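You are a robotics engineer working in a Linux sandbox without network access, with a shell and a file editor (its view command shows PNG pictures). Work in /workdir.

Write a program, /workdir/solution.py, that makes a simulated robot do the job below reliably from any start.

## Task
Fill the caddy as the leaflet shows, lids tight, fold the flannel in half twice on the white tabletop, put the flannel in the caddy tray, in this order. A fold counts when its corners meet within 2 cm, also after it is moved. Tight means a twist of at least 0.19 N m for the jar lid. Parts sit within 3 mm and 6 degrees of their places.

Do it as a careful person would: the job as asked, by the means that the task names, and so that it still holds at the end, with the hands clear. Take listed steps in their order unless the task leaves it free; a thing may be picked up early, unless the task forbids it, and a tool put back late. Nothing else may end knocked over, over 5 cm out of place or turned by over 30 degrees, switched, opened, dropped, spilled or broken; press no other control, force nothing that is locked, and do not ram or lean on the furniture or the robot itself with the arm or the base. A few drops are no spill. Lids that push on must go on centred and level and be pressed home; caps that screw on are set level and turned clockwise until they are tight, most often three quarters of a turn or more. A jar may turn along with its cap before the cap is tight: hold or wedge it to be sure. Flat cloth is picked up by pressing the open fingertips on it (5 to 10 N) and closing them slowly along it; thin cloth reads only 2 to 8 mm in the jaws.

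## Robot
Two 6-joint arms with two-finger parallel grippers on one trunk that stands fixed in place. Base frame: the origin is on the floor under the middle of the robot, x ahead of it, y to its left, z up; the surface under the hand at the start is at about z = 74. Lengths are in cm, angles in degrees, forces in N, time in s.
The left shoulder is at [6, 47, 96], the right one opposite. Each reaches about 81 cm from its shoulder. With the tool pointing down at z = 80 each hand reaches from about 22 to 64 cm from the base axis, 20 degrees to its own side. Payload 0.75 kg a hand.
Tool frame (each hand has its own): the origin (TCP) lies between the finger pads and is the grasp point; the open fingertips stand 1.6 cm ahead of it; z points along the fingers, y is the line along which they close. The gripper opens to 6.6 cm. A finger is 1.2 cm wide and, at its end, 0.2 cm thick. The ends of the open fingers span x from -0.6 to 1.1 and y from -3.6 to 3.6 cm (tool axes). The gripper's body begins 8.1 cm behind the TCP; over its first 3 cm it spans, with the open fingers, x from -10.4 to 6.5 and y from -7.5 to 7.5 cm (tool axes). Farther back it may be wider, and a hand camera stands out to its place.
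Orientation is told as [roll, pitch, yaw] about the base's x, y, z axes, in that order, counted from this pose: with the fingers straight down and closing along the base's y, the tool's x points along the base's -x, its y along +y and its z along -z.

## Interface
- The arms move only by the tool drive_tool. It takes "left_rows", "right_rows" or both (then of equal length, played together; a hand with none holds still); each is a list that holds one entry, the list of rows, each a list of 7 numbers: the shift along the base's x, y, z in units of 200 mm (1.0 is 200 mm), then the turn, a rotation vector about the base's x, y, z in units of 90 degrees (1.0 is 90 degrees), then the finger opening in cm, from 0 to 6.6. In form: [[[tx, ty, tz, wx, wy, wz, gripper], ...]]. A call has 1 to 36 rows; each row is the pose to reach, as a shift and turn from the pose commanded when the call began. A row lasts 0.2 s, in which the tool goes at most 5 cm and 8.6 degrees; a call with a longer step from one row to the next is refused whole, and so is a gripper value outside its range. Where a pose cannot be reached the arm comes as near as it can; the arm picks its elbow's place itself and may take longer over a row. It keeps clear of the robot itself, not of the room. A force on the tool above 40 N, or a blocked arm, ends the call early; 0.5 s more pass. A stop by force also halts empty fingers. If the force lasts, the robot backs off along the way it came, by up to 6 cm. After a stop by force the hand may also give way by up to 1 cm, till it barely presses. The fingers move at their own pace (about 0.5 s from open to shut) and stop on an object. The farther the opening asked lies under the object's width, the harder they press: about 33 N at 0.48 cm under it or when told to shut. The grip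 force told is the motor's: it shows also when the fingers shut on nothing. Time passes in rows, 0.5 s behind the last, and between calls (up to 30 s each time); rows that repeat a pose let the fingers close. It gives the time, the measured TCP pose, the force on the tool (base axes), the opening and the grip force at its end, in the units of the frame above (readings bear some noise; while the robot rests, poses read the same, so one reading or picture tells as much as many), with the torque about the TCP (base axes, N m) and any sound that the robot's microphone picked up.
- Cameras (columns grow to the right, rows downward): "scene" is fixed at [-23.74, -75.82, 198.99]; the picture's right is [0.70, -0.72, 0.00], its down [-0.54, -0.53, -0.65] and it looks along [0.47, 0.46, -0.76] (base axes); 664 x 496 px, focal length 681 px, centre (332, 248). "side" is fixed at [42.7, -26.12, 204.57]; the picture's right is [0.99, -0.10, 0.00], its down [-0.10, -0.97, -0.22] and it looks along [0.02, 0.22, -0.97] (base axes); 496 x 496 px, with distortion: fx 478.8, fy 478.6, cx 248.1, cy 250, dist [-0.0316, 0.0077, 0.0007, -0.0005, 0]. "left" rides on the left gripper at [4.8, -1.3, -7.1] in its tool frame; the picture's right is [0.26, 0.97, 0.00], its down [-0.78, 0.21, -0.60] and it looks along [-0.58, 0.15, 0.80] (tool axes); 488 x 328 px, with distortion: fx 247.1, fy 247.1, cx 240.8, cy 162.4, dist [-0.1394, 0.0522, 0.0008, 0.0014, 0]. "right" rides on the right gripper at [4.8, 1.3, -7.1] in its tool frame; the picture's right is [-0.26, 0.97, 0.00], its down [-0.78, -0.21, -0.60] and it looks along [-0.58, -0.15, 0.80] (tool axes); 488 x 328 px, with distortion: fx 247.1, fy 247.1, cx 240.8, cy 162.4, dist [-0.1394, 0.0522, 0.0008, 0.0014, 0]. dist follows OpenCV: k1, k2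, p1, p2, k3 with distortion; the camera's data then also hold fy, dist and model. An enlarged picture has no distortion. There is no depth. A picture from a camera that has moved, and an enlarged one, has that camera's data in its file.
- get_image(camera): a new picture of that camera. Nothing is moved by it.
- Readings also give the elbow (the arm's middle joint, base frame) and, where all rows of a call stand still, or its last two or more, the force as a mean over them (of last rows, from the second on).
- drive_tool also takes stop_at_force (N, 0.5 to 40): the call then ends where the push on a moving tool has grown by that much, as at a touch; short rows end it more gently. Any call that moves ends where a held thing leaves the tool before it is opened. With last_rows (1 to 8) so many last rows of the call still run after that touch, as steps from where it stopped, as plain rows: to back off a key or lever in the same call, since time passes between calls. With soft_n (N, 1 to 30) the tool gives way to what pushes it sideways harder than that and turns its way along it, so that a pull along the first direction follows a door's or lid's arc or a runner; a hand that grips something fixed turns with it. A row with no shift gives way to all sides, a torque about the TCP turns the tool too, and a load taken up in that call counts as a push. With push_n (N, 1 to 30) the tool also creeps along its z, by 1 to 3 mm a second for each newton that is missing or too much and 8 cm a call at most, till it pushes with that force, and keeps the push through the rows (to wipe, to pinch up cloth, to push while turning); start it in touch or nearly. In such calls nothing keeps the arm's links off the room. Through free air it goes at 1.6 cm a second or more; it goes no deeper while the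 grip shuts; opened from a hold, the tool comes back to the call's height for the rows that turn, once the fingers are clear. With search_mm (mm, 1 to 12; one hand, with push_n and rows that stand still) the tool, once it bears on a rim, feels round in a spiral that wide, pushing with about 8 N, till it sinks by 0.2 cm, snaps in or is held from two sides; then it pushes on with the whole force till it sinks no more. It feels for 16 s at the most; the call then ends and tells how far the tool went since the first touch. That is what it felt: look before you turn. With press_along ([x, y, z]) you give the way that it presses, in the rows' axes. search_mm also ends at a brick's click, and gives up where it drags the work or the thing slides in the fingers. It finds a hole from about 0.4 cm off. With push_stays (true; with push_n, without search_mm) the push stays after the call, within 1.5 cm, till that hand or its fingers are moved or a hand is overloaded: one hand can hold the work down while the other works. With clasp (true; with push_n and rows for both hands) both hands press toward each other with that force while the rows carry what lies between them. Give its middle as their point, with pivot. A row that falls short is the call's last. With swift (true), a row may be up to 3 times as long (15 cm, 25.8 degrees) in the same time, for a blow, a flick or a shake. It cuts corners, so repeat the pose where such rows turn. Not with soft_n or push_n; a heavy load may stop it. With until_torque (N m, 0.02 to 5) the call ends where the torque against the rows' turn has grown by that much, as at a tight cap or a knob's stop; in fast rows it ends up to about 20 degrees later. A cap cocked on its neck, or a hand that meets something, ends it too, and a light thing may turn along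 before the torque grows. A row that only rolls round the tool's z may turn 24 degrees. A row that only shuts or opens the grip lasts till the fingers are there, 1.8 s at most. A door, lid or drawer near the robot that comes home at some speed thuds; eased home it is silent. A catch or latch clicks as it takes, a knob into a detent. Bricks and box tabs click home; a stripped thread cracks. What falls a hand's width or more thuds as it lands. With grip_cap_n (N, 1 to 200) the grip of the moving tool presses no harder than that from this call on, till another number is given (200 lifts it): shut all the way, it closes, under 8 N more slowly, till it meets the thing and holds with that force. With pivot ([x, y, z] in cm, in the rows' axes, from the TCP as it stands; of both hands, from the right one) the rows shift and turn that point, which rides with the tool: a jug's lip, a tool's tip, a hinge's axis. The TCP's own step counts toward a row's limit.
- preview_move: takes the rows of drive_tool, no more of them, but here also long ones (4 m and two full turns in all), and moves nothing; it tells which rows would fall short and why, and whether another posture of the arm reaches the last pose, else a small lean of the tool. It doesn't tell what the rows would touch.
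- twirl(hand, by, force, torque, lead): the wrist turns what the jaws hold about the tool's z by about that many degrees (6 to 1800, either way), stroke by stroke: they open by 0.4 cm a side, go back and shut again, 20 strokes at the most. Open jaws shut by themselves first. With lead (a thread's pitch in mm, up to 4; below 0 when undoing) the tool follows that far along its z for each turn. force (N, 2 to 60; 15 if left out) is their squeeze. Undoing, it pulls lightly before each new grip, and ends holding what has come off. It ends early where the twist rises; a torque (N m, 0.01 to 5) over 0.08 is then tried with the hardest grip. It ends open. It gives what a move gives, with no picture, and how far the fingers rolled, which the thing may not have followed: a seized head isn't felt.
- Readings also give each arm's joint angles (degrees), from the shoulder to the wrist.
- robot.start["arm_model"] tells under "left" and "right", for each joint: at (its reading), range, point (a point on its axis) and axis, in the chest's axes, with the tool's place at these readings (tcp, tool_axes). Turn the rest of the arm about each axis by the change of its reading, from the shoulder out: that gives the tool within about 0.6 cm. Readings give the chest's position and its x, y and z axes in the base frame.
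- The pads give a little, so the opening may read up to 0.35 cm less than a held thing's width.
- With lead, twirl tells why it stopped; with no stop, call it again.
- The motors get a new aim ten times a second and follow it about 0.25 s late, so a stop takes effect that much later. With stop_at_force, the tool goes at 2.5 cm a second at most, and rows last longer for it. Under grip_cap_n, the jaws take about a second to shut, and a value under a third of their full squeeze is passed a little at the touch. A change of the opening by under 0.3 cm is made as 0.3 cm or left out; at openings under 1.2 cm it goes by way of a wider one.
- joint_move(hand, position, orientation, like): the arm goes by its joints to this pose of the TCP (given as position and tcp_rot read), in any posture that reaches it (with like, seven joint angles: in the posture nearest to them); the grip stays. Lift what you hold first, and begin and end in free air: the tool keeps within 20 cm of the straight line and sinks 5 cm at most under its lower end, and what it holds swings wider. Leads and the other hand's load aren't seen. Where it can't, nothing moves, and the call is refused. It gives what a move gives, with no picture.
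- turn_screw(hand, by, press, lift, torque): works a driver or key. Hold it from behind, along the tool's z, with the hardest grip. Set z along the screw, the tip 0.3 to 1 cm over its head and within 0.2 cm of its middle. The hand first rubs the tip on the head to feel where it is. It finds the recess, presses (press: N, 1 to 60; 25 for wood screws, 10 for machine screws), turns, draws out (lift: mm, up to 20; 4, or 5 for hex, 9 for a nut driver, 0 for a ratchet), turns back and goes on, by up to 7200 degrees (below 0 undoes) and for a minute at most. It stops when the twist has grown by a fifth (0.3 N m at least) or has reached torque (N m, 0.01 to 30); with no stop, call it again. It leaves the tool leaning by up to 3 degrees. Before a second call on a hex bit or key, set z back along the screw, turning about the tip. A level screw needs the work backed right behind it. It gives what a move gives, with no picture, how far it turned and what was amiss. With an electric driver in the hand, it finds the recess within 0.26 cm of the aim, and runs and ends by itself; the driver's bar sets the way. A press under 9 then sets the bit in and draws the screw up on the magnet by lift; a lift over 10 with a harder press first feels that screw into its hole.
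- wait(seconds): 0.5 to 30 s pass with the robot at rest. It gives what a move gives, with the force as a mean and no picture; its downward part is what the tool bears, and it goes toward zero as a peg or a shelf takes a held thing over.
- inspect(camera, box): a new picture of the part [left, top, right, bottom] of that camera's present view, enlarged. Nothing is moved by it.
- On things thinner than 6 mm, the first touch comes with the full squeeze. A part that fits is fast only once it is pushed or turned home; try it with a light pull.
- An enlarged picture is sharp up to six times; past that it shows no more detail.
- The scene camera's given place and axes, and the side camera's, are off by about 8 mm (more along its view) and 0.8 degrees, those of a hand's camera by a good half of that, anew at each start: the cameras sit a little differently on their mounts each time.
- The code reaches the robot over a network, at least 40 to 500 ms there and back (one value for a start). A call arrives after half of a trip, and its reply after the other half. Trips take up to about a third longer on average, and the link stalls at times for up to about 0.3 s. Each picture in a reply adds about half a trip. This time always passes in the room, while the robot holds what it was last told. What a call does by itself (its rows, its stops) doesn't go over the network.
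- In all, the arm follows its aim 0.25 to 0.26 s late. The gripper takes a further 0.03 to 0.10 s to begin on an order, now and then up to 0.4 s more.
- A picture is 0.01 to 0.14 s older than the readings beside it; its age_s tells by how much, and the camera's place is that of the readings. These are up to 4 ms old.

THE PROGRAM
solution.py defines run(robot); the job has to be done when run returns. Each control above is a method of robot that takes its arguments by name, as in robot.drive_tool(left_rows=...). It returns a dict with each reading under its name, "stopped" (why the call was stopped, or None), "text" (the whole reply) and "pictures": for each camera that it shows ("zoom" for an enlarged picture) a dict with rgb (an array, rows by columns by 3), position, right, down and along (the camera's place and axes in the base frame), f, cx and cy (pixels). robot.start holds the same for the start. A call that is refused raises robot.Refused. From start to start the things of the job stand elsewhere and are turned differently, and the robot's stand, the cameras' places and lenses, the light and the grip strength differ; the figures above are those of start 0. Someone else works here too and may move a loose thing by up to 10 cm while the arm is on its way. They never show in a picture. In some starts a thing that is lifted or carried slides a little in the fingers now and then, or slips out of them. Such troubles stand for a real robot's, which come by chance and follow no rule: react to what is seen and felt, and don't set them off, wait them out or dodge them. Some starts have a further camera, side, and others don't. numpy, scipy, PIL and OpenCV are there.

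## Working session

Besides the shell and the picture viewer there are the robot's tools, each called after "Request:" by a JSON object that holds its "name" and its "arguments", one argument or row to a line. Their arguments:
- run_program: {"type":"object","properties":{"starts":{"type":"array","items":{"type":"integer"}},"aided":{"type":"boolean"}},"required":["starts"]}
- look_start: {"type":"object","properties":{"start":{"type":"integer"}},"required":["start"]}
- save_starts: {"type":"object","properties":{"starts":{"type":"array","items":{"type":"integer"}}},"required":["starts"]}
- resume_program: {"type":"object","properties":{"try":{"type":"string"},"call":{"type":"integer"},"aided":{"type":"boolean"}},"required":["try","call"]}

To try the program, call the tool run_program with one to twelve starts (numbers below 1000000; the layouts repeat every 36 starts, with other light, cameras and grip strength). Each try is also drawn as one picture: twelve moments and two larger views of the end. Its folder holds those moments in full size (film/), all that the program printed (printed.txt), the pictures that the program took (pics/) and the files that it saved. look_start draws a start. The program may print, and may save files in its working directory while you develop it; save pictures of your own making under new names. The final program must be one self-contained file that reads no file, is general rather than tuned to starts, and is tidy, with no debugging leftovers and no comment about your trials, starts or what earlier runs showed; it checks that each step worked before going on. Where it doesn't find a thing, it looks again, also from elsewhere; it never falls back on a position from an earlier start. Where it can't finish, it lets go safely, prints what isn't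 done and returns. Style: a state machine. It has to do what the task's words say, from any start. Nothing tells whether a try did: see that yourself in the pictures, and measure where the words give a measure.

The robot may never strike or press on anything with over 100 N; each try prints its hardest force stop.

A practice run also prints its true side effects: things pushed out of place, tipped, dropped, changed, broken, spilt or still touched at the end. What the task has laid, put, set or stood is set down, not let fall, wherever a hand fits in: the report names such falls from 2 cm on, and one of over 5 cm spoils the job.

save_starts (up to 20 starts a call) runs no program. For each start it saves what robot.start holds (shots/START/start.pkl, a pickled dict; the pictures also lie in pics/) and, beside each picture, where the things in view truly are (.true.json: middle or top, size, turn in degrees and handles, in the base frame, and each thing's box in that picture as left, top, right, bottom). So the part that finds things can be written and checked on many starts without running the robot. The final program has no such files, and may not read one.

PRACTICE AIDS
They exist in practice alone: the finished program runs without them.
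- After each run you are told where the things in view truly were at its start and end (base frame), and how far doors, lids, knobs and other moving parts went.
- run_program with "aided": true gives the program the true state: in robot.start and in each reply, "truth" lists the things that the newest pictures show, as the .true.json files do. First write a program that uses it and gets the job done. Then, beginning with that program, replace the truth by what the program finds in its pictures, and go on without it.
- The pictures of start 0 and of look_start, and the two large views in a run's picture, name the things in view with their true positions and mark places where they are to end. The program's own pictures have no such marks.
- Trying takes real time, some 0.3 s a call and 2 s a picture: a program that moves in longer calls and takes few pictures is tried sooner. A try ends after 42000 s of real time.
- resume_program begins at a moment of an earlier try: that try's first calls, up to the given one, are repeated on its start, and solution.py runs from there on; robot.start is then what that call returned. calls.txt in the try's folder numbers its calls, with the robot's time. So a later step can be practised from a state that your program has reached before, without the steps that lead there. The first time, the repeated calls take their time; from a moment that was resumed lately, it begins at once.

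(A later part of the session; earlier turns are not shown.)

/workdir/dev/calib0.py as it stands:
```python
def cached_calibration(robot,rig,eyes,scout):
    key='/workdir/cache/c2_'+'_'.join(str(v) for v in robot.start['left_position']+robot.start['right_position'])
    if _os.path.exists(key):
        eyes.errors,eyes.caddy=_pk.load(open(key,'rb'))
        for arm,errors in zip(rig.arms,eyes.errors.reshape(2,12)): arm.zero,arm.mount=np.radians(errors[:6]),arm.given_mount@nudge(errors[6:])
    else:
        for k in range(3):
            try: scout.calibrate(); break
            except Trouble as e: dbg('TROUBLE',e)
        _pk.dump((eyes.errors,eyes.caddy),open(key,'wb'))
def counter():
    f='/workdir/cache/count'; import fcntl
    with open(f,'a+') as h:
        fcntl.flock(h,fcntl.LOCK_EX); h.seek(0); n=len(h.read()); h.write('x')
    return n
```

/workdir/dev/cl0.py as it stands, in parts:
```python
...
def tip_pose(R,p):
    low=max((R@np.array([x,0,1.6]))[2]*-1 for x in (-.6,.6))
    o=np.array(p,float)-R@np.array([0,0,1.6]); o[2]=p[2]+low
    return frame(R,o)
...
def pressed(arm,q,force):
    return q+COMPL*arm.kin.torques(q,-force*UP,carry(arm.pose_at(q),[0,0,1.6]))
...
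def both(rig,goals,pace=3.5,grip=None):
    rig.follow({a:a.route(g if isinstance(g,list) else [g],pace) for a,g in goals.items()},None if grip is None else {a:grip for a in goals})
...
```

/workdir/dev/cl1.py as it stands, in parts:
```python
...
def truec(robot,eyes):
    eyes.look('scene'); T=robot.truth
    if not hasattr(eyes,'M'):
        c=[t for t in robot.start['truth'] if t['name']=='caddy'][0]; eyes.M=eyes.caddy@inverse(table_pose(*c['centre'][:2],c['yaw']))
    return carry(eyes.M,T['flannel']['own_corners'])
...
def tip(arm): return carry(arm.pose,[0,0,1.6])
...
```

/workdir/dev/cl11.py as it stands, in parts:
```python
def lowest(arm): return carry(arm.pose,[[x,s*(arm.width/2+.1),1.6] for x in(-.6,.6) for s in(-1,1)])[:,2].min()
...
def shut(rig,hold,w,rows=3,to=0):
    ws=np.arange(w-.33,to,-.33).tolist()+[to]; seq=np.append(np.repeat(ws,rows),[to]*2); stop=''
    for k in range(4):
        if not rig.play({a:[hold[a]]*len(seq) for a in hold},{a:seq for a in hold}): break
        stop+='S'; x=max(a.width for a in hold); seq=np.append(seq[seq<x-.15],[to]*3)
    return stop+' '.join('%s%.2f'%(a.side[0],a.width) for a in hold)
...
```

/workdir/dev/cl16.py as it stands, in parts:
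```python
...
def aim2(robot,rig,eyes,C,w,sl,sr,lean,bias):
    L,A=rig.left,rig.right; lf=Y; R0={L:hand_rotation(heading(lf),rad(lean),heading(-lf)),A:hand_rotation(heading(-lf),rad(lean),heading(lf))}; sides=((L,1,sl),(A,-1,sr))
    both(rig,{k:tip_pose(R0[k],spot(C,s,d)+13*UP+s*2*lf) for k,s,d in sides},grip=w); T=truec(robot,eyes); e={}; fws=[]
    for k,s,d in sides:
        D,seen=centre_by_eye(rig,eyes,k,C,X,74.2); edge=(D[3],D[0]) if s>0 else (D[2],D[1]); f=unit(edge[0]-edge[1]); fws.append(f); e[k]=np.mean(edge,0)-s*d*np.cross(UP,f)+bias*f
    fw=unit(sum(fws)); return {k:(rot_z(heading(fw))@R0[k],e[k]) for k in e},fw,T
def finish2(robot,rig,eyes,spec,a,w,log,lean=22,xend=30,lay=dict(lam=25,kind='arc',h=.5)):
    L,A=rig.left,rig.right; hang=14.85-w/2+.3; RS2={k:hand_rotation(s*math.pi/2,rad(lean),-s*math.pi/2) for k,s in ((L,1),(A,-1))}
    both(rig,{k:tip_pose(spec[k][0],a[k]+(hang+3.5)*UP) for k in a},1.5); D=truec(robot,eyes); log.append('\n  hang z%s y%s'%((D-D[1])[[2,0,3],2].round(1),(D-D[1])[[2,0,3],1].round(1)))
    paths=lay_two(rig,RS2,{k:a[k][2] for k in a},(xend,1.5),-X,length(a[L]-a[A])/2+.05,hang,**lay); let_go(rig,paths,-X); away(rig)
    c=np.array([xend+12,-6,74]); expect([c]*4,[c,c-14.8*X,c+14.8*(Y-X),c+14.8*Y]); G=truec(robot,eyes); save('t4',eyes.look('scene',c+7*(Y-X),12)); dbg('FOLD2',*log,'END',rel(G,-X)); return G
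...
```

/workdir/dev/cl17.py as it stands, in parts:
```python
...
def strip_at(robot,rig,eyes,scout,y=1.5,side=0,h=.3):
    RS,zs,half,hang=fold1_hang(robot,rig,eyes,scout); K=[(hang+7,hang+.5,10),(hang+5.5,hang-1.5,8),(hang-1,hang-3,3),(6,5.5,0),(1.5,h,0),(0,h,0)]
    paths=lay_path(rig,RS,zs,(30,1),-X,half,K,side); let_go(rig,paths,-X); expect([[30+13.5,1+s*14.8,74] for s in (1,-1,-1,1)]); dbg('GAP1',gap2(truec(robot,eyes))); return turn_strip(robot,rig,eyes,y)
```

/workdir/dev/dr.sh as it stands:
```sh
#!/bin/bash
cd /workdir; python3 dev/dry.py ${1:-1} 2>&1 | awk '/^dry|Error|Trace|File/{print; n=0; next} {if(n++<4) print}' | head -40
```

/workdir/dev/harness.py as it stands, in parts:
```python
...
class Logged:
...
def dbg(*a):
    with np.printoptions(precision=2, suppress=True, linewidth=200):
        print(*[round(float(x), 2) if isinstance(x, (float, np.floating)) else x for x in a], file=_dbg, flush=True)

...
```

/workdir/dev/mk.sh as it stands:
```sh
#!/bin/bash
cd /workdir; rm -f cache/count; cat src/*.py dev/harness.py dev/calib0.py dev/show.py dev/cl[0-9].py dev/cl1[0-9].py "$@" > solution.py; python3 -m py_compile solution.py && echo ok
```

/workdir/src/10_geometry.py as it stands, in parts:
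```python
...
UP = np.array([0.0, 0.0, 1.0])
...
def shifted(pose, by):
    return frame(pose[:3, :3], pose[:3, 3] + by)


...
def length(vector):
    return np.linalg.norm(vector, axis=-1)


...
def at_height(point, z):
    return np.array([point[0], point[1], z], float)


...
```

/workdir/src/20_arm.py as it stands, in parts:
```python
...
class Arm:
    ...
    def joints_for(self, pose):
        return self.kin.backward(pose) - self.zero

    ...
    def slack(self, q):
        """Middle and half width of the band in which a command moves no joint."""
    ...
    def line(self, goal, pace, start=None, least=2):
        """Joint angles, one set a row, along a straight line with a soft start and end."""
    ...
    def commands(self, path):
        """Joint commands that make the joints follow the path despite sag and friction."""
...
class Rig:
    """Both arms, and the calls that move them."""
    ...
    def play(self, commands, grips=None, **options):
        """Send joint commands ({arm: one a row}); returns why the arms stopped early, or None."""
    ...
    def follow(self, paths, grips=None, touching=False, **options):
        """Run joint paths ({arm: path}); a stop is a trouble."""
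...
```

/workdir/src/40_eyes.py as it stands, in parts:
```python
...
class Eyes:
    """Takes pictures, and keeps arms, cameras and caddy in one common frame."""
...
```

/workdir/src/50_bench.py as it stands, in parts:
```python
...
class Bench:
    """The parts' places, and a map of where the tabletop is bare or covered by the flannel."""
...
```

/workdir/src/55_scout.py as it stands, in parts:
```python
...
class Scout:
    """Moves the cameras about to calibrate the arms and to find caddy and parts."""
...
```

View /workdir/view/m.png

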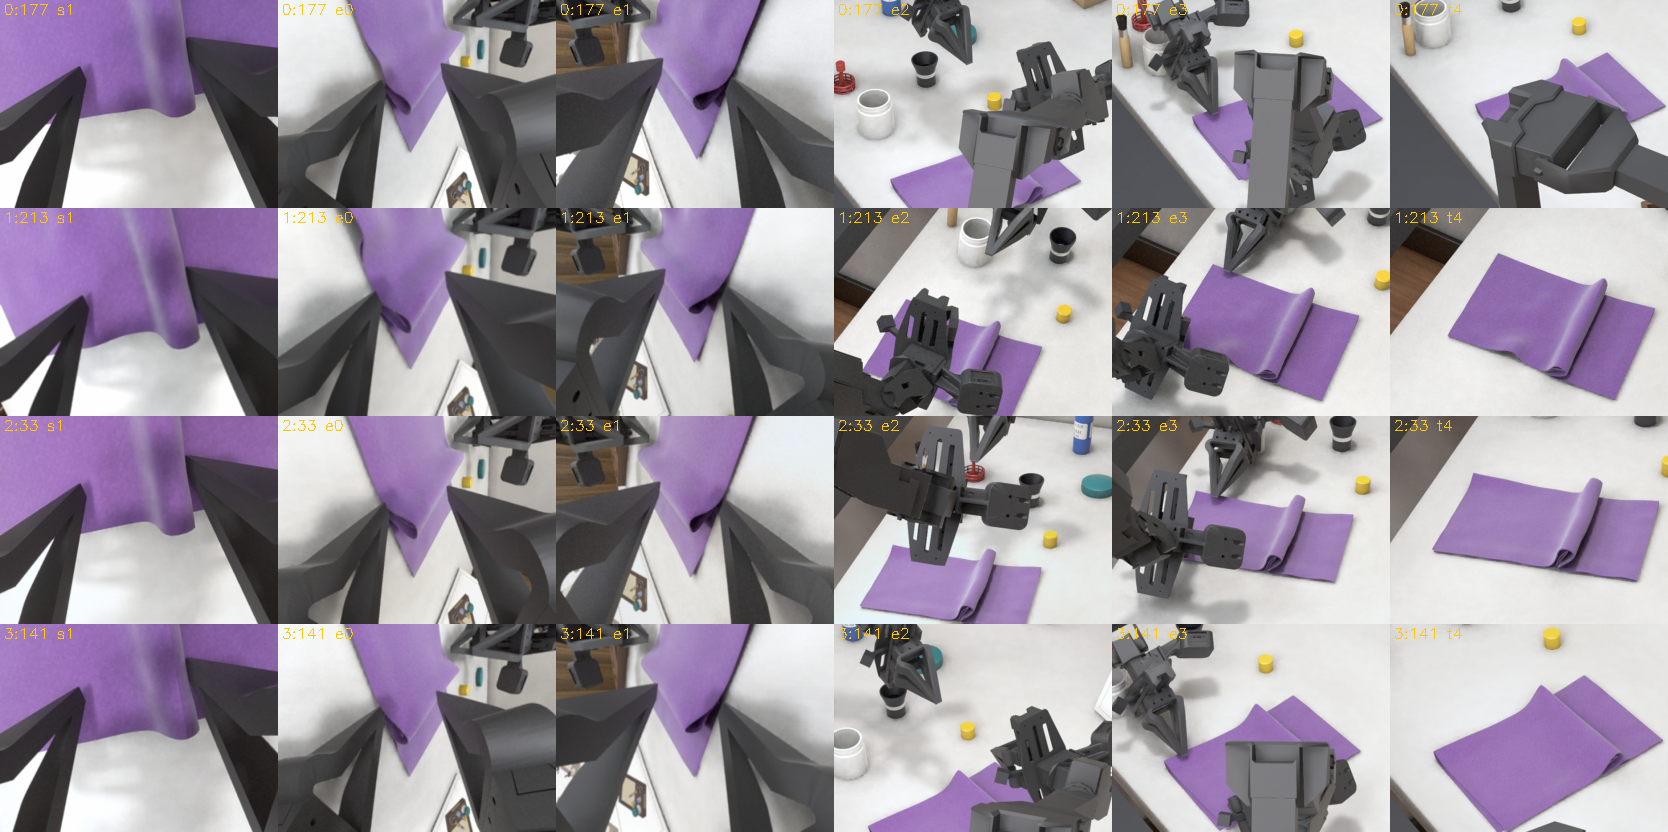

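```bash
cd /workdir
cat >> dev/cl17.py <<'E'
def land2(rig,spec,w,Fs,z=73.95):
    P={a:tip_pose(R,at_height(g,z)) for a,(R,g) in spec.items()}
    both(rig,{a:shifted(P[a],2.5*UP) for a in P},grip=w); both(rig,{a:shifted(P[a],.9*UP) for a in P},pace=1.0)
    for k in range(3):
        if max(length((a.place-P[a][:3,3])[:2]) for a in P)>.07: rig.follow({a:a.line(shifted(P[a],(.8-.1*k)*UP),1.0,least=3) for a in P})
    paths={a:a.line(P[a],.3,least=3) for a in P}; cs={a:a.commands(paths[a]) for a in P}
    rig.play({a:cs[a]+[pressed(a,cs[a][-1],f) for f in (1.5,3,3)] for a in P}); z0={a:lowest(a) for a in P}
    g={a:at_height(spec[a][1],lowest(a)) for a in P}; hold={}; cmds={}
    for a in P:
        q=a.joints_for(tip_pose(spec[a][0],g[a])); middle,half=a.slack(q); base=middle+half*np.sign(paths[a][-1]-paths[a][0])
        cmds[a]=[pressed(a,q+base,f) for f in ((3+Fs[a])/2,Fs[a],Fs[a])]; hold[a]=cmds[a][-1]
    rig.play(cmds); return hold,g,' '.join('z %.2f>%.2f f %.0f'%(z0[a]-74,lowest(a)-74,a.force[2]) for a in P)
def soft_ridge(robot,rig,eyes,C,F,FL=7,w=6.6,sl=3.0,sr=2.8,lean=22,bias=0,rows=2):
    L,A=rig.left,rig.right; spec,fw,T=aim2(robot,rig,eyes,C,w,sl,sr,lean,bias); lf=np.cross(UP,fw)
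    hold,a,s=land2(rig,spec,w,{L:FL,A:F}); log=['F%.1f off %.2f'%(F,(T[2]+T[3]-T[0]-T[1])@fw/2),s,shut(rig,hold,w,rows)]; D=truec(robot,eyes)-T
    log.append('tip %.1f %.1f u%s'%(*[(tip(k)-T.mean(0))@fw for k in a],(D@fw)[[2,1,0,3]].round(1))); return finish2(robot,rig,eyes,spec,a,w,log)
E
cat > dev/exp54.py <<'E'
def main(robot):
    robot=Logged(robot); n=counter(); rig=Rig(robot); eyes=Eyes(rig); bench=Bench(eyes); scout=Scout(rig,eyes,bench); cached_calibration(robot,rig,eyes,scout); dbg('VAR',n)
    C=strip_at(robot,rig,eyes,scout,1.5); soft_ridge(robot,rig,eyes,C,(2.5,4.5)[n%2])
E
dev/mk.sh dev/exp54.py; dev/dr.sh 54 2>&1 | grep -v done | sort | uniq -c | tail -12
```

```text
ok
```

Request:
{"name": "run_program", "arguments": {
  "starts": [33,105,141,177,213,249],
  "aided": true
}}

```text
start 33: the program ran to its end; ended at 129 s after 64 calls; force stops 0; side effects: none; picture: runs/071_start33/film.png
truly, at the start (base frame, cm): caddy middle [46.9, -31.0, 75.5], turned 70.0 degrees; soaking jar middle [32.6, 28.0, 76.8], turned -9.0 degrees; ring sieve middle [32.9, 40.0, 76.3], turned 20.0 degrees; silver wash bottle middle [48.6, 54.4, 78.5], turned 135.0 degrees; eye loupe middle [44.2, 34.2, 76.2], turned -122.0 degrees; ring brush middle [26.3, 32.2, 78.5], turned -59.0 degrees; jar lid middle [54.0, 41.6, 74.7], turned 42.0 degrees; bottle cap middle [50.0, 23.3, 75.0], turned -127.0 degrees; flannel middle [47.0, 6.3, 74.2], its own corners [[30.8, 19.1, 74.1], [33.7, -9.3, 74.3], [63.2, -6.6, 74.1], [60.5, 21.9, 74.1]], 97% lying open; white tabletop top [56.2, 7.5, 74.0], turned -90.0 degrees; caddy tray top [42.6, -29.5, 74.8], turned 70.0 degrees
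truly, at the end (base frame, cm): caddy middle [46.9, -31.0, 75.5], turned 70.0 degrees; soaking jar middle [32.6, 28.0, 76.8], turned -9.0 degrees; ring sieve middle [32.9, 40.0, 76.3], turned 20.0 degrees; silver wash bottle middle [48.6, 54.4, 78.5], turned 135.0 degrees; eye loupe middle [44.2, 34.2, 76.2], turned -122.0 degrees; ring brush middle [26.3, 32.2, 78.5], turned -59.0 degrees; jar lid middle [54.0, 41.6, 74.7], turned 42.0 degrees; bottle cap middle [50.0, 23.3, 75.0], turned -127.0 degrees; flannel middle [34.6, 1.5, 74.5], its own corners [[41.9, -5.6, 74.1], [43.7, -2.7, 74.3], [40.4, -5.9, 74.1], [42.0, -5.9, 74.3]], 27% lying open; white tabletop top [56.2, 7.5, 74.0], turned -90.0 degrees; caddy tray top [42.6, -29.5, 74.8], turned 70.0 degrees

start 105: the program ran to its end; ended at 132 s after 59 calls; force stops 0; side effects: none; picture: runs/071_start105/film.png
truly, at the start (base frame, cm): caddy middle [46.9, -31.1, 75.5], turned 70.0 degrees; soaking jar middle [32.6, 27.9, 76.8], turned -9.0 degrees; ring sieve middle [32.9, 40.0, 76.3], turned 20.0 degrees; silver wash bottle middle [48.6, 54.3, 78.5], turned 135.0 degrees; eye loupe middle [44.2, 34.2, 76.2], turned -122.0 degrees; ring brush middle [26.3, 32.2, 78.5], turned -59.0 degrees; jar lid middle [54.0, 41.6, 74.7], turned 42.0 degrees; bottle cap middle [50.0, 23.3, 75.0], turned -127.0 degrees; flannel middle [47.0, 6.3, 74.2], its own corners [[30.8, 19.1, 74.1], [33.6, -9.3, 74.3], [63.2, -6.6, 74.1], [60.5, 21.9, 74.1]], 97% lying open; white tabletop top [56.2, 7.5, 74.0], turned -90.0 degrees; caddy tray top [42.6, -29.5, 74.8], turned 70.0 degrees
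truly, at the end (base frame, cm): caddy middle [46.9, -31.1, 75.5], turned 70.0 degrees; soaking jar middle [32.6, 27.9, 76.8], turned -9.0 degrees; ring sieve middle [32.9, 40.0, 76.3], turned 20.0 degrees; silver wash bottle middle [48.6, 54.3, 78.5], turned 135.0 degrees; eye loupe middle [44.2, 34.2, 76.2], turned -122.0 degrees; ring brush middle [26.3, 32.2, 78.5], turned -59.0 degrees; jar lid middle [54.0, 41.6, 74.7], turned 42.0 degrees; bottle cap middle [50.0, 23.3, 75.0], turned -127.0 degrees; flannel middle [34.4, 1.5, 74.4], its own corners [[41.4, -5.5, 74.1], [42.9, -4.0, 74.2], [40.6, -5.9, 74.1], [41.6, -5.8, 74.3]], 27% lying open; white tabletop top [56.2, 7.5, 74.0], turned -90.0 degrees; caddy tray top [42.6, -29.5, 74.8], turned 70.0 degrees

start 141: the program ran to its end; ended at 155 s after 63 calls; force stops 0; side effects: none; picture: runs/071_start141/film.png
truly, at the start (base frame, cm): caddy middle [46.9, -31.1, 75.5], turned 70.0 degrees; soaking jar middle [32.6, 27.9, 76.8], turned -9.0 degrees; ring sieve middle [32.9, 40.0, 76.3], turned 20.0 degrees; silver wash bottle middle [48.6, 54.3, 78.5], turned 135.0 degrees; eye loupe middle [44.2, 34.2, 76.2], turned -122.0 degrees; ring brush middle [26.3, 32.2, 78.5], turned -59.0 degrees; jar lid middle [54.0, 41.6, 74.7], turned 42.0 degrees; bottle cap middle [50.0, 23.3, 75.0], turned -127.0 degrees; flannel middle [47.0, 6.3, 74.2], its own corners [[30.8, 19.1, 74.1], [33.6, -9.3, 74.3], [63.2, -6.6, 74.1], [60.5, 21.9, 74.1]], 97% lying open; white tabletop top [56.2, 7.5, 74.0], turned -90.0 degrees; caddy tray top [42.6, -29.5, 74.8], turned 70.0 degrees
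truly, at the end (base frame, cm): caddy middle [46.9, -31.1, 75.5], turned 70.0 degrees; soaking jar middle [32.6, 27.9, 76.8], turned -9.0 degrees; ring sieve middle [32.9, 40.0, 76.3], turned 20.0 degrees; silver wash bottle middle [48.6, 54.3, 78.5], turned 135.0 degrees; eye loupe middle [44.2, 34.2, 76.2], turned -122.0 degrees; ring brush middle [26.3, 32.2, 78.5], turned -59.0 degrees; jar lid middle [54.0, 41.6, 74.7], turned 42.0 degrees; bottle cap middle [50.0, 23.3, 75.0], turned -127.0 degrees; flannel middle [34.9, 1.5, 74.5], its own corners [[42.1, -5.8, 74.1], [43.8, -2.6, 74.3], [40.7, -6.0, 74.1], [42.1, -6.2, 74.2]], 28% lying open; white tabletop top [56.2, 7.5, 74.0], turned -90.0 degrees; caddy tray top [42.6, -29.5, 74.8], turned 70.0 degrees

start 177: the program ran to its end; ended at 130 s after 58 calls; force stops 0; side effects: none; picture: runs/071_start177/film.png
truly, at the start (base frame, cm): caddy middle [46.9, -31.1, 75.5], turned 70.0 degrees; soaking jar middle [32.6, 27.9, 76.8], turned -9.0 degrees; ring sieve middle [32.9, 40.0, 76.3], turned 20.0 degrees; silver wash bottle middle [48.6, 54.3, 78.5], turned 135.0 degrees; eye loupe middle [44.2, 34.2, 76.2], turned -122.0 degrees; ring brush middle [26.3, 32.2, 78.5], turned -59.0 degrees; jar lid middle [54.0, 41.6, 74.7], turned 42.0 degrees; bottle cap middle [50.0, 23.3, 75.0], turned -127.0 degrees; flannel middle [47.0, 6.3, 74.2], its own corners [[30.8, 19.1, 74.1], [33.6, -9.3, 74.3], [63.2, -6.6, 74.1], [60.5, 21.9, 74.1]], 97% lying open; white tabletop top [56.2, 7.5, 74.0], turned -90.0 degrees; caddy tray top [42.6, -29.5, 74.8], turned 70.0 degrees
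truly, at the end (base frame, cm): caddy middle [46.9, -31.1, 75.5], turned 70.0 degrees; soaking jar middle [32.6, 27.9, 76.8], turned -9.0 degrees; ring sieve middle [32.9, 40.0, 76.3], turned 20.0 degrees; silver wash bottle middle [48.6, 54.3, 78.5], turned 135.0 degrees; eye loupe middle [44.2, 34.2, 76.2], turned -122.0 degrees; ring brush middle [26.3, 32.2, 78.5], turned -59.0 degrees; jar lid middle [54.0, 41.6, 74.7], turned 42.0 degrees; bottle cap middle [50.0, 23.3, 75.0], turned -127.0 degrees; flannel middle [34.6, 0.9, 74.5], its own corners [[41.9, -6.3, 74.3], [40.8, -6.0, 74.2], [40.4, -6.6, 74.1], [42.0, -6.4, 74.4]], 26% lying open; white tabletop top [56.2, 7.5, 74.0], turned -90.0 degrees; caddy tray top [42.6, -29.5, 74.8], turned 70.0 degrees

start 213: the program ran to its end; ended at 145 s after 64 calls; force stops 0; side effects: none; picture: runs/071_start213/film.png
truly, at the start (base frame, cm): caddy middle [46.9, -31.0, 75.5], turned 70.0 degrees; soaking jar middle [32.6, 28.0, 76.8], turned -9.0 degrees; ring sieve middle [32.9, 40.0, 76.3], turned 20.0 degrees; silver wash bottle middle [48.6, 54.4, 78.5], turned 135.0 degrees; eye loupe middle [44.2, 34.2, 76.2], turned -122.0 degrees; ring brush middle [26.3, 32.2, 78.5], turned -59.0 degrees; jar lid middle [54.0, 41.6, 74.7], turned 42.0 degrees; bottle cap middle [50.0, 23.3, 75.0], turned -127.0 degrees; flannel middle [47.0, 6.3, 74.2], its own corners [[30.8, 19.1, 74.1], [33.7, -9.3, 74.3], [63.2, -6.6, 74.1], [60.5, 21.9, 74.1]], 97% lying open; white tabletop top [56.2, 7.5, 74.0], turned -90.0 degrees; caddy tray top [42.6, -29.5, 74.8], turned 70.0 degrees
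truly, at the end (base frame, cm): caddy middle [46.9, -31.0, 75.5], turned 70.0 degrees; soaking jar middle [32.6, 28.0, 76.8], turned -9.0 degrees; ring sieve middle [32.9, 40.0, 76.3], turned 20.0 degrees; silver wash bottle middle [48.6, 54.4, 78.5], turned 135.0 degrees; eye loupe middle [44.2, 34.2, 76.2], turned -122.0 degrees; ring brush middle [26.3, 32.2, 78.5], turned -59.0 degrees; jar lid middle [54.0, 41.6, 74.7], turned 42.0 degrees; bottle cap middle [50.0, 23.3, 75.0], turned -127.0 degrees; flannel middle [34.9, 1.6, 74.5], its own corners [[41.9, -5.6, 74.1], [43.7, -2.6, 74.7], [40.7, -6.1, 74.1], [41.8, -6.1, 74.4]], 27% lying open; white tabletop top [56.2, 7.5, 74.0], turned -90.0 degrees; caddy tray top [42.6, -29.5, 74.8], turned 70.0 degrees

start 249: the program ran to its end; ended at 136 s after 61 calls; force stops 0; side effects: none; picture: runs/071_start249/film.png
truly, at the start (base frame, cm): caddy middle [46.9, -31.0, 75.5], turned 70.0 degrees; soaking jar middle [32.6, 28.0, 76.8], turned -9.0 degrees; ring sieve middle [32.9, 40.0, 76.3], turned 20.0 degrees; silver wash bottle middle [48.6, 54.4, 78.5], turned 135.0 degrees; eye loupe middle [44.2, 34.2, 76.2], turned -122.0 degrees; ring brush middle [26.3, 32.2, 78.5], turned -59.0 degrees; jar lid middle [54.0, 41.6, 74.7], turned 42.0 degrees; bottle cap middle [50.0, 23.3, 75.0], turned -127.0 degrees; flannel middle [47.0, 6.3, 74.2], its own corners [[30.8, 19.1, 74.1], [33.7, -9.3, 74.3], [63.2, -6.6, 74.1], [60.5, 21.9, 74.1]], 97% lying open; white tabletop top [56.2, 7.5, 74.0], turned -90.0 degrees; caddy tray top [42.6, -29.5, 74.8], turned 70.0 degrees
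truly, at the end (base frame, cm): caddy middle [46.9, -31.0, 75.5], turned 70.0 degrees; soaking jar middle [32.6, 28.0, 76.8], turned -9.0 degrees; ring sieve middle [32.9, 40.0, 76.3], turned 20.0 degrees; silver wash bottle middle [48.6, 54.4, 78.5], turned 135.0 degrees; eye loupe middle [44.2, 34.2, 76.2], turned -122.0 degrees; ring brush middle [26.3, 32.2, 78.5], turned -59.0 degrees; jar lid middle [54.0, 41.6, 74.7], turned 42.0 degrees; bottle cap middle [50.0, 23.3, 75.0], turned -127.0 degrees; flannel middle [34.4, 1.0, 74.5], its own corners [[41.6, -6.2, 74.3], [41.1, -5.7, 74.2], [40.4, -6.5, 74.1], [41.7, -6.5, 74.5]], 25% lying open; white tabletop top [56.2, 7.5, 74.0], turned -90.0 degrees; caddy tray top [42.6, -29.5, 74.8], turned 70.0 degrees
```

```bash
cd /workdir && for d in runs/071_*; do echo $d; grep -E 'FOLD2|^  |STOP|CRASH' $d/debug.txt | cut -c1-170; done
```

```text
runs/071_start105
FOLD2 F4.5 off 0.29 z 0.00>0.00 f 7 z -0.14>-0.17 f 6 Sl0.39 r0.39 tip 0.3 0.4 u[ 4.4  3.3 -2.5 -2.5] 
  hang z[1.8 1.6 1.6] y[-2.  -1.5 -1.8] END -2.3/-1.9 -1.5/-1.5 -1.3/-1.8 s2.98
runs/071_start141
FOLD2 F2.5 off 0.28 z -0.04>-0.04 f 9 z -0.08>-0.09 f 4 l0.35 r0.40 tip 0.1 0.3 u[ 3.3  1.2 -2.4 -2.5] 
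  hang z[2.8 2.5 2.7] y[-3.3 -3.7 -4.1] END -3.1/-3.4 -1.7/-3.2 -1.7/-3.6 s4.61
runs/071_start177
FOLD2 F2.5 off 0.18 z -0.08>-0.08 f 8 z -0.17>-0.18 f 6 Sl0.38 r0.34 tip 0.3 -0.0 u[ 3.6  3.8 -2.7 -2.7] 
  hang z[ 0.1 -0.6 -0.5] y[-0.4  0.2 -0. ] END -0.4/-0.6 1.1/-0.3 1.2/-0.4 s1.64
runs/071_start213
FOLD2 F4.5 off 0.38 z 0.11>0.11 f 10 z -0.16>-0.18 f 6 l0.41 r0.41 tip 0.3 0.3 u[ 3.1  1.4 -2.7 -2.9] 
  hang z[2.8 2.6 2.6] y[-3.4 -3.3 -3.6] END -3.0/-3.5 -1.8/-3.0 -1.9/-3.5 s4.65
runs/071_start249
FOLD2 F2.5 off 0.28 z -0.19>-0.29 f 6 z -0.08>-0.10 f 5 Sl0.37 r0.44 tip 0.2 -0.1 u[ 3.   3.2 -2.6 -2.6] 
  hang z[0.5 0.1 0.3] y[-0.9 -0.6 -1. ] END -0.7/-0.8 0.5/-0.5 0.6/-0.8 s1.36
runs/071_start33
FOLD2 F4.5 off 0.18 z -0.05>-0.06 f 9 z -0.15>-0.17 f 7 SSl0.31 r0.31 tip 0.3 0.1 u[ 2.8  0.8 -2.8 -2.8] 
  hang z[2.8 2.7 2.8] y[-2.9 -2.6 -3. ] END -3.3/-3.2 -1.8/-2.9 -1.7/-3.2 s4.60
```

```bash
cd /workdir; ls; wc -l src/*.py dev/cl*.py; cat dev/mk.sh; cat dev/exp54.py
```

```text
__pycache__
cache
dev
pics
runs
shots
solution.py
src
start0
view
    15 src/00_head.py
    92 src/10_geometry.py
    48 src/15_kinematics.py
   223 src/20_arm.py
   216 src/30_view.py
   109 src/35_caddy.py
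   123 src/37_parts.py
   121 src/40_eyes.py
   103 src/50_bench.py
   117 src/55_scout.py
   165 src/60_handling.py
   127 src/62_fitting.py
    52 src/70_outline.py
   115 src/90_job.py
    76 dev/cl0.py
   206 dev/cl1.py
    50 dev/cl10.py
    47 dev/cl11.py
    25 dev/cl12.py
    67 dev/cl13.py
    37 dev/cl14.py
    27 dev/cl15.py
    42 dev/cl16.py
    63 dev/cl17.py
   137 dev/cl2.py
    98 dev/cl3.py
    51 dev/cl4.py
    52 dev/cl5.py
    42 dev/cl6.py
    35 dev/cl7.py
    42 dev/cl8.py
   111 dev/cl9.py
  2834 total
#!/bin/bash
cd /workdir; rm -f cache/count; cat src/*.py dev/harness.py dev/calib0.py dev/show.py dev/cl[0-9].py dev/cl1[0-9].py "$@" > solution.py; python3 -m py_compile solution.py && echo ok
def main(robot):
    robot=Logged(robot); n=counter(); rig=Rig(robot); eyes=Eyes(rig); bench=Bench(eyes); scout=Scout(rig,eyes,bench); cached_calibration(robot,rig,eyes,scout); dbg('VAR',n)
    C=strip_at(robot,rig,eyes,scout,1.5); soft_ridge(robot,rig,eyes,C,(2.5,4.5)[n%2])
```

```bash
cd /workdir; cat dev/cl17.py
```

```text
def lay_path(rig,RS2,zs,end,d,half,K,side=0):
    L,A=rig.left,rig.right; paths={}
    for k,s in ((L,1),(A,-1)):
        paths[k]=[tip_at(turn(np.cross(-d,UP)*rad(l))@RS2[k],np.array([end[0],end[1]+s*half-side*r,zs[k]+.35+z])-r*d) for r,z,l in resample(K)]
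    rig.follow({k:k.route([shifted(paths[k][0],3*UP)],1.5) for k in paths}); rig.follow({k:k.route([paths[k][0]],1.5)+[k.joints_for(p) for p in paths[k]] for k in paths}); return paths
def fold1_hang(robot,rig,eyes,scout,w=4.0,F=7,rows=2,sd=2.5,pull=.3):
    L,A=rig.left,rig.right; C,seen,v=survey_cloth(rig,eyes,scout,(46,5))
    C=drag2(robot,rig,eyes,C); lean=rad(14); both(rig,{k:shifted(k.pose,6*UP) for k in rig.arms}); along=Y
    RS={L:hand_rotation(heading(-along),lean),A:hand_rotation(heading(along),lean)}
    both(rig,{k:[tip_pose(RS[k],spot(C,s,sd)+13*UP)] for k,s in ((L,1),(A,-1))},grip=w); T=truec(robot,eyes); e={}
    for k,s in ((L,1),(A,-1)): D,seen=centre_by_eye(rig,eyes,k,C,X,74.1); e[k]=spot(D,s,sd)
    along=unit(at_height(e[L]-e[A],0)); RS={L:hand_rotation(heading(-along),lean),A:hand_rotation(heading(along),lean)}
    hold,a=land(rig,{k:(RS[k],e[k]) for k in e},w,F,pull={L:pull*along,A:-pull*along}); shut(rig,hold,w,rows); hang=14.85-w/2+.3
    both(rig,{k:tip_pose(RS[k],a[k]+(hang+3.5)*UP) for k in e},1.5)
    return {L:hand_rotation(-math.pi/2,lean),A:hand_rotation(math.pi/2,lean)},{k:a[k][2] for k in a},length(a[L]-a[A])/2,hang
def gap2(C): return '%.2f/%.2f %.2f/%.2f'%(*(C[3]-C[0])[:2],*(C[2]-C[1])[:2])
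def off1(C): return (C[3]-C[0]+C[2]-C[1])[1]/2
def turn_strip(robot,rig,eyes,y=1.5):
    C=truec(robot,eyes); along=unit(at_height(C[3]+C[0]-C[2]-C[1],0))
    rotate_strip(rig,C.mean(0)-7*np.cross(along,UP),heading(along),np.array([39.5,y,74]),0,9,0); return np.array([[39.5+a*14.85,y+b*7.5,74.2] for a,b in ((-1,1),(-1,-1),(1,-1),(1,1))])
def gather(robot,rig,eyes,spec,stages,note,w=6.6,F=8):
    for i,ws in enumerate(stages):
        hold,a=land(rig,spec,w,F,73.9); shut(rig,hold,w,2,ws); mid={k:tip(k) for k in a}; rise(rig,hold,1.2); rig.play({k:[k.q+k.lag]*4 for k in a},{k:w for k in a}); note(i)
        spec={k:(spec[k][0],at_height(mid[k],74)) for k in a}
    return mid
def saddle(robot,rig,eyes,C,m=1.485,stages=(2.6,2.8),lean=58,wo=4.4,deep=1.0,zl=1.4,xend=31,h=1.4,air=58):
    L,A=rig.left,rig.right; sl,sr=3.0,2.8; spec,fw,T=aim2(robot,rig,eyes,C,6.6,sl,sr,22,m); lf=np.cross(UP,fw); log=['m %.1f %s off %.2f'%(m,stages,(T[2]+T[3]-T[0]-T[1])@fw/2)]; S={L:1,A:-1}
    def note(i,at=None):
        v=eyes.look('right',spec[A][1]-2.0*lf+1.5*UP,5.5); save('s%d'%i,v); D=tc(robot,eyes)-T
        log.append('\n  w%.2f/%.2f tip %.1f %.1f u%s y%s'%(L.width,A.width,*[(tip(k)-T.mean(0))@fw for k in S],(D@fw)[[2,1,0,3]].round(1),(D@lf)[[2,1,0,3]].round(1)))
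    mid=gather(robot,rig,eyes,spec,stages,note); mouth={k:at_height(spec[k][1]+S[k]*d*lf+((mid[k]-spec[k][1])@fw)*fw,74) for k,d in ((L,sl),(A,sr))}
    def rot(k,l,hd=heading(fw)): return hand_rotation(hd,rad(l),hd-S[k]*math.pi/2)
    def entry(k,depth,up=0):
        R=rot(k,lean); low=R[:,1]*-np.sign(R[2,1]); return tip_at(R,mouth[k]-S[k]*depth*lf+(zl+up)*UP-low*wo/2)
    both(rig,{k:shifted(k.pose,6*UP+S[k]*2*lf) for k in S},2); both(rig,{k:entry(k,-3,4) for k in S},grip=wo); both(rig,{k:entry(k,-1.2) for k in S},1.2)
    for j in range(2): rig.follow({k:k.line(entry(k,-1+.2*j),1.0,least=3) for k in S})
    save('e0',eyes.look('right')); save('e1',eyes.look('left'))
    both(rig,{k:entry(k,deep) for k in S},.6); shut(rig,{k:k.q+k.lag for k in S},wo,1); note(2); a={k:tip(k) for k in S}; half=length(a[L]-a[A])/2; yc=(a[L]+a[A])[1]/2
    both(rig,{k:tip_at(rot(k,air),a[k]+14*UP) for k in S},1.5); D=truec(robot,eyes); log.append('\n  hang z%s y%s'%((D-D[1])[[2,0,3],2].round(1),(D-D[1])[[2,0,3],1].round(1))); save('e2',eyes.look('scene',(tip(L)+tip(A))/2-6*UP,14))
    K=[(19,16.5,air),(18,13,air),(12,10,air),(6,5.5,lean),(1.5,h,55),(0,h,55)]
    paths={k:[tip_at(rot(k,l,0),np.array([xend+r,yc+S[k]*half,74+z])) for r,z,l in resample(K)] for k in S}
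    rig.follow({k:k.route([paths[k][0]],1.5)+[k.joints_for(p) for p in paths[k]] for k in S}); log.append(rel(truec(robot,eyes),-X)); save('e3',eyes.look('scene',(tip(L)+tip(A))/2+6*X,14))
    rig.play({k:[k.q+k.lag]*3 for k in S},{k:1.3 for k in S}); both(rig,{k:shifted(k.pose,S[k]*4.5*Y+1.5*UP) for k in S},.8); both(rig,{k:shifted(k.pose,8*UP) for k in S},2); away(rig)
    c=np.array([xend+12,yc-7.4,74]); expect([c]*4,[c,c-14.8*X,c+14.8*(Y-X),c+14.8*Y]); G=truec(robot,eyes); save('t4',eyes.look('scene',c+7*(Y-X),12)); dbg('FOLD2',*log,'END',rel(G,-X)); return G
def strip_at(robot,rig,eyes,scout,y=1.5,side=0,h=.3):
    RS,zs,half,hang=fold1_hang(robot,rig,eyes,scout); K=[(hang+7,hang+.5,10),(hang+5.5,hang-1.5,8),(hang-1,hang-3,3),(6,5.5,0),(1.5,h,0),(0,h,0)]
    paths=lay_path(rig,RS,zs,(30,1),-X,half,K,side); let_go(rig,paths,-X); expect([[30+13.5,1+s*14.8,74] for s in (1,-1,-1,1)]); dbg('GAP1',gap2(truec(robot,eyes))); return turn_strip(robot,rig,eyes,y)
def land2(rig,spec,w,Fs,z=73.95):
    P={a:tip_pose(R,at_height(g,z)) for a,(R,g) in spec.items()}
    both(rig,{a:shifted(P[a],2.5*UP) for a in P},grip=w); both(rig,{a:shifted(P[a],.9*UP) for a in P},pace=1.0)
    for k in range(3):
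        if max(length((a.place-P[a][:3,3])[:2]) for a in P)>.07: rig.follow({a:a.line(shifted(P[a],(.8-.1*k)*UP),1.0,least=3) for a in P})
    paths={a:a.line(P[a],.3,least=3) for a in P}; cs={a:a.commands(paths[a]) for a in P}
    rig.play({a:cs[a]+[pressed(a,cs[a][-1],f) for f in (1.5,3,3)] for a in P}); z0={a:lowest(a) for a in P}
    g={a:at_height(spec[a][1],lowest(a)) for a in P}; hold={}; cmds={}
    for a in P:
        q=a.joints_for(tip_pose(spec[a][0],g[a])); middle,half=a.slack(q); base=middle+half*np.sign(paths[a][-1]-paths[a][0])
        cmds[a]=[pressed(a,q+base,f) for f in ((3+Fs[a])/2,Fs[a],Fs[a])]; hold[a]=cmds[a][-1]
    rig.play(cmds); return hold,g,' '.join('z %.2f>%.2f f %.0f'%(z0[a]-74,lowest(a)-74,a.force[2]) for a in P)
def soft_ridge(robot,rig,eyes,C,F,FL=7,w=6.6,sl=3.0,sr=2.8,lean=22,bias=0,rows=2):
    L,A=rig.left,rig.right; spec,fw,T=aim2(robot,rig,eyes,C,w,sl,sr,lean,bias); lf=np.cross(UP,fw)
    hold,a,s=land2(rig,spec,w,{L:FL,A:F}); log=['F%.1f off %.2f'%(F,(T[2]+T[3]-T[0]-T[1])@fw/2),s,shut(rig,hold,w,rows)]; D=truec(robot,eyes)-T
    log.append('tip %.1f %.1f u%s'%(*[(tip(k)-T.mean(0))@fw for k in a],(D@fw)[[2,1,0,3]].round(1))); return finish2(robot,rig,eyes,spec,a,w,log)
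```

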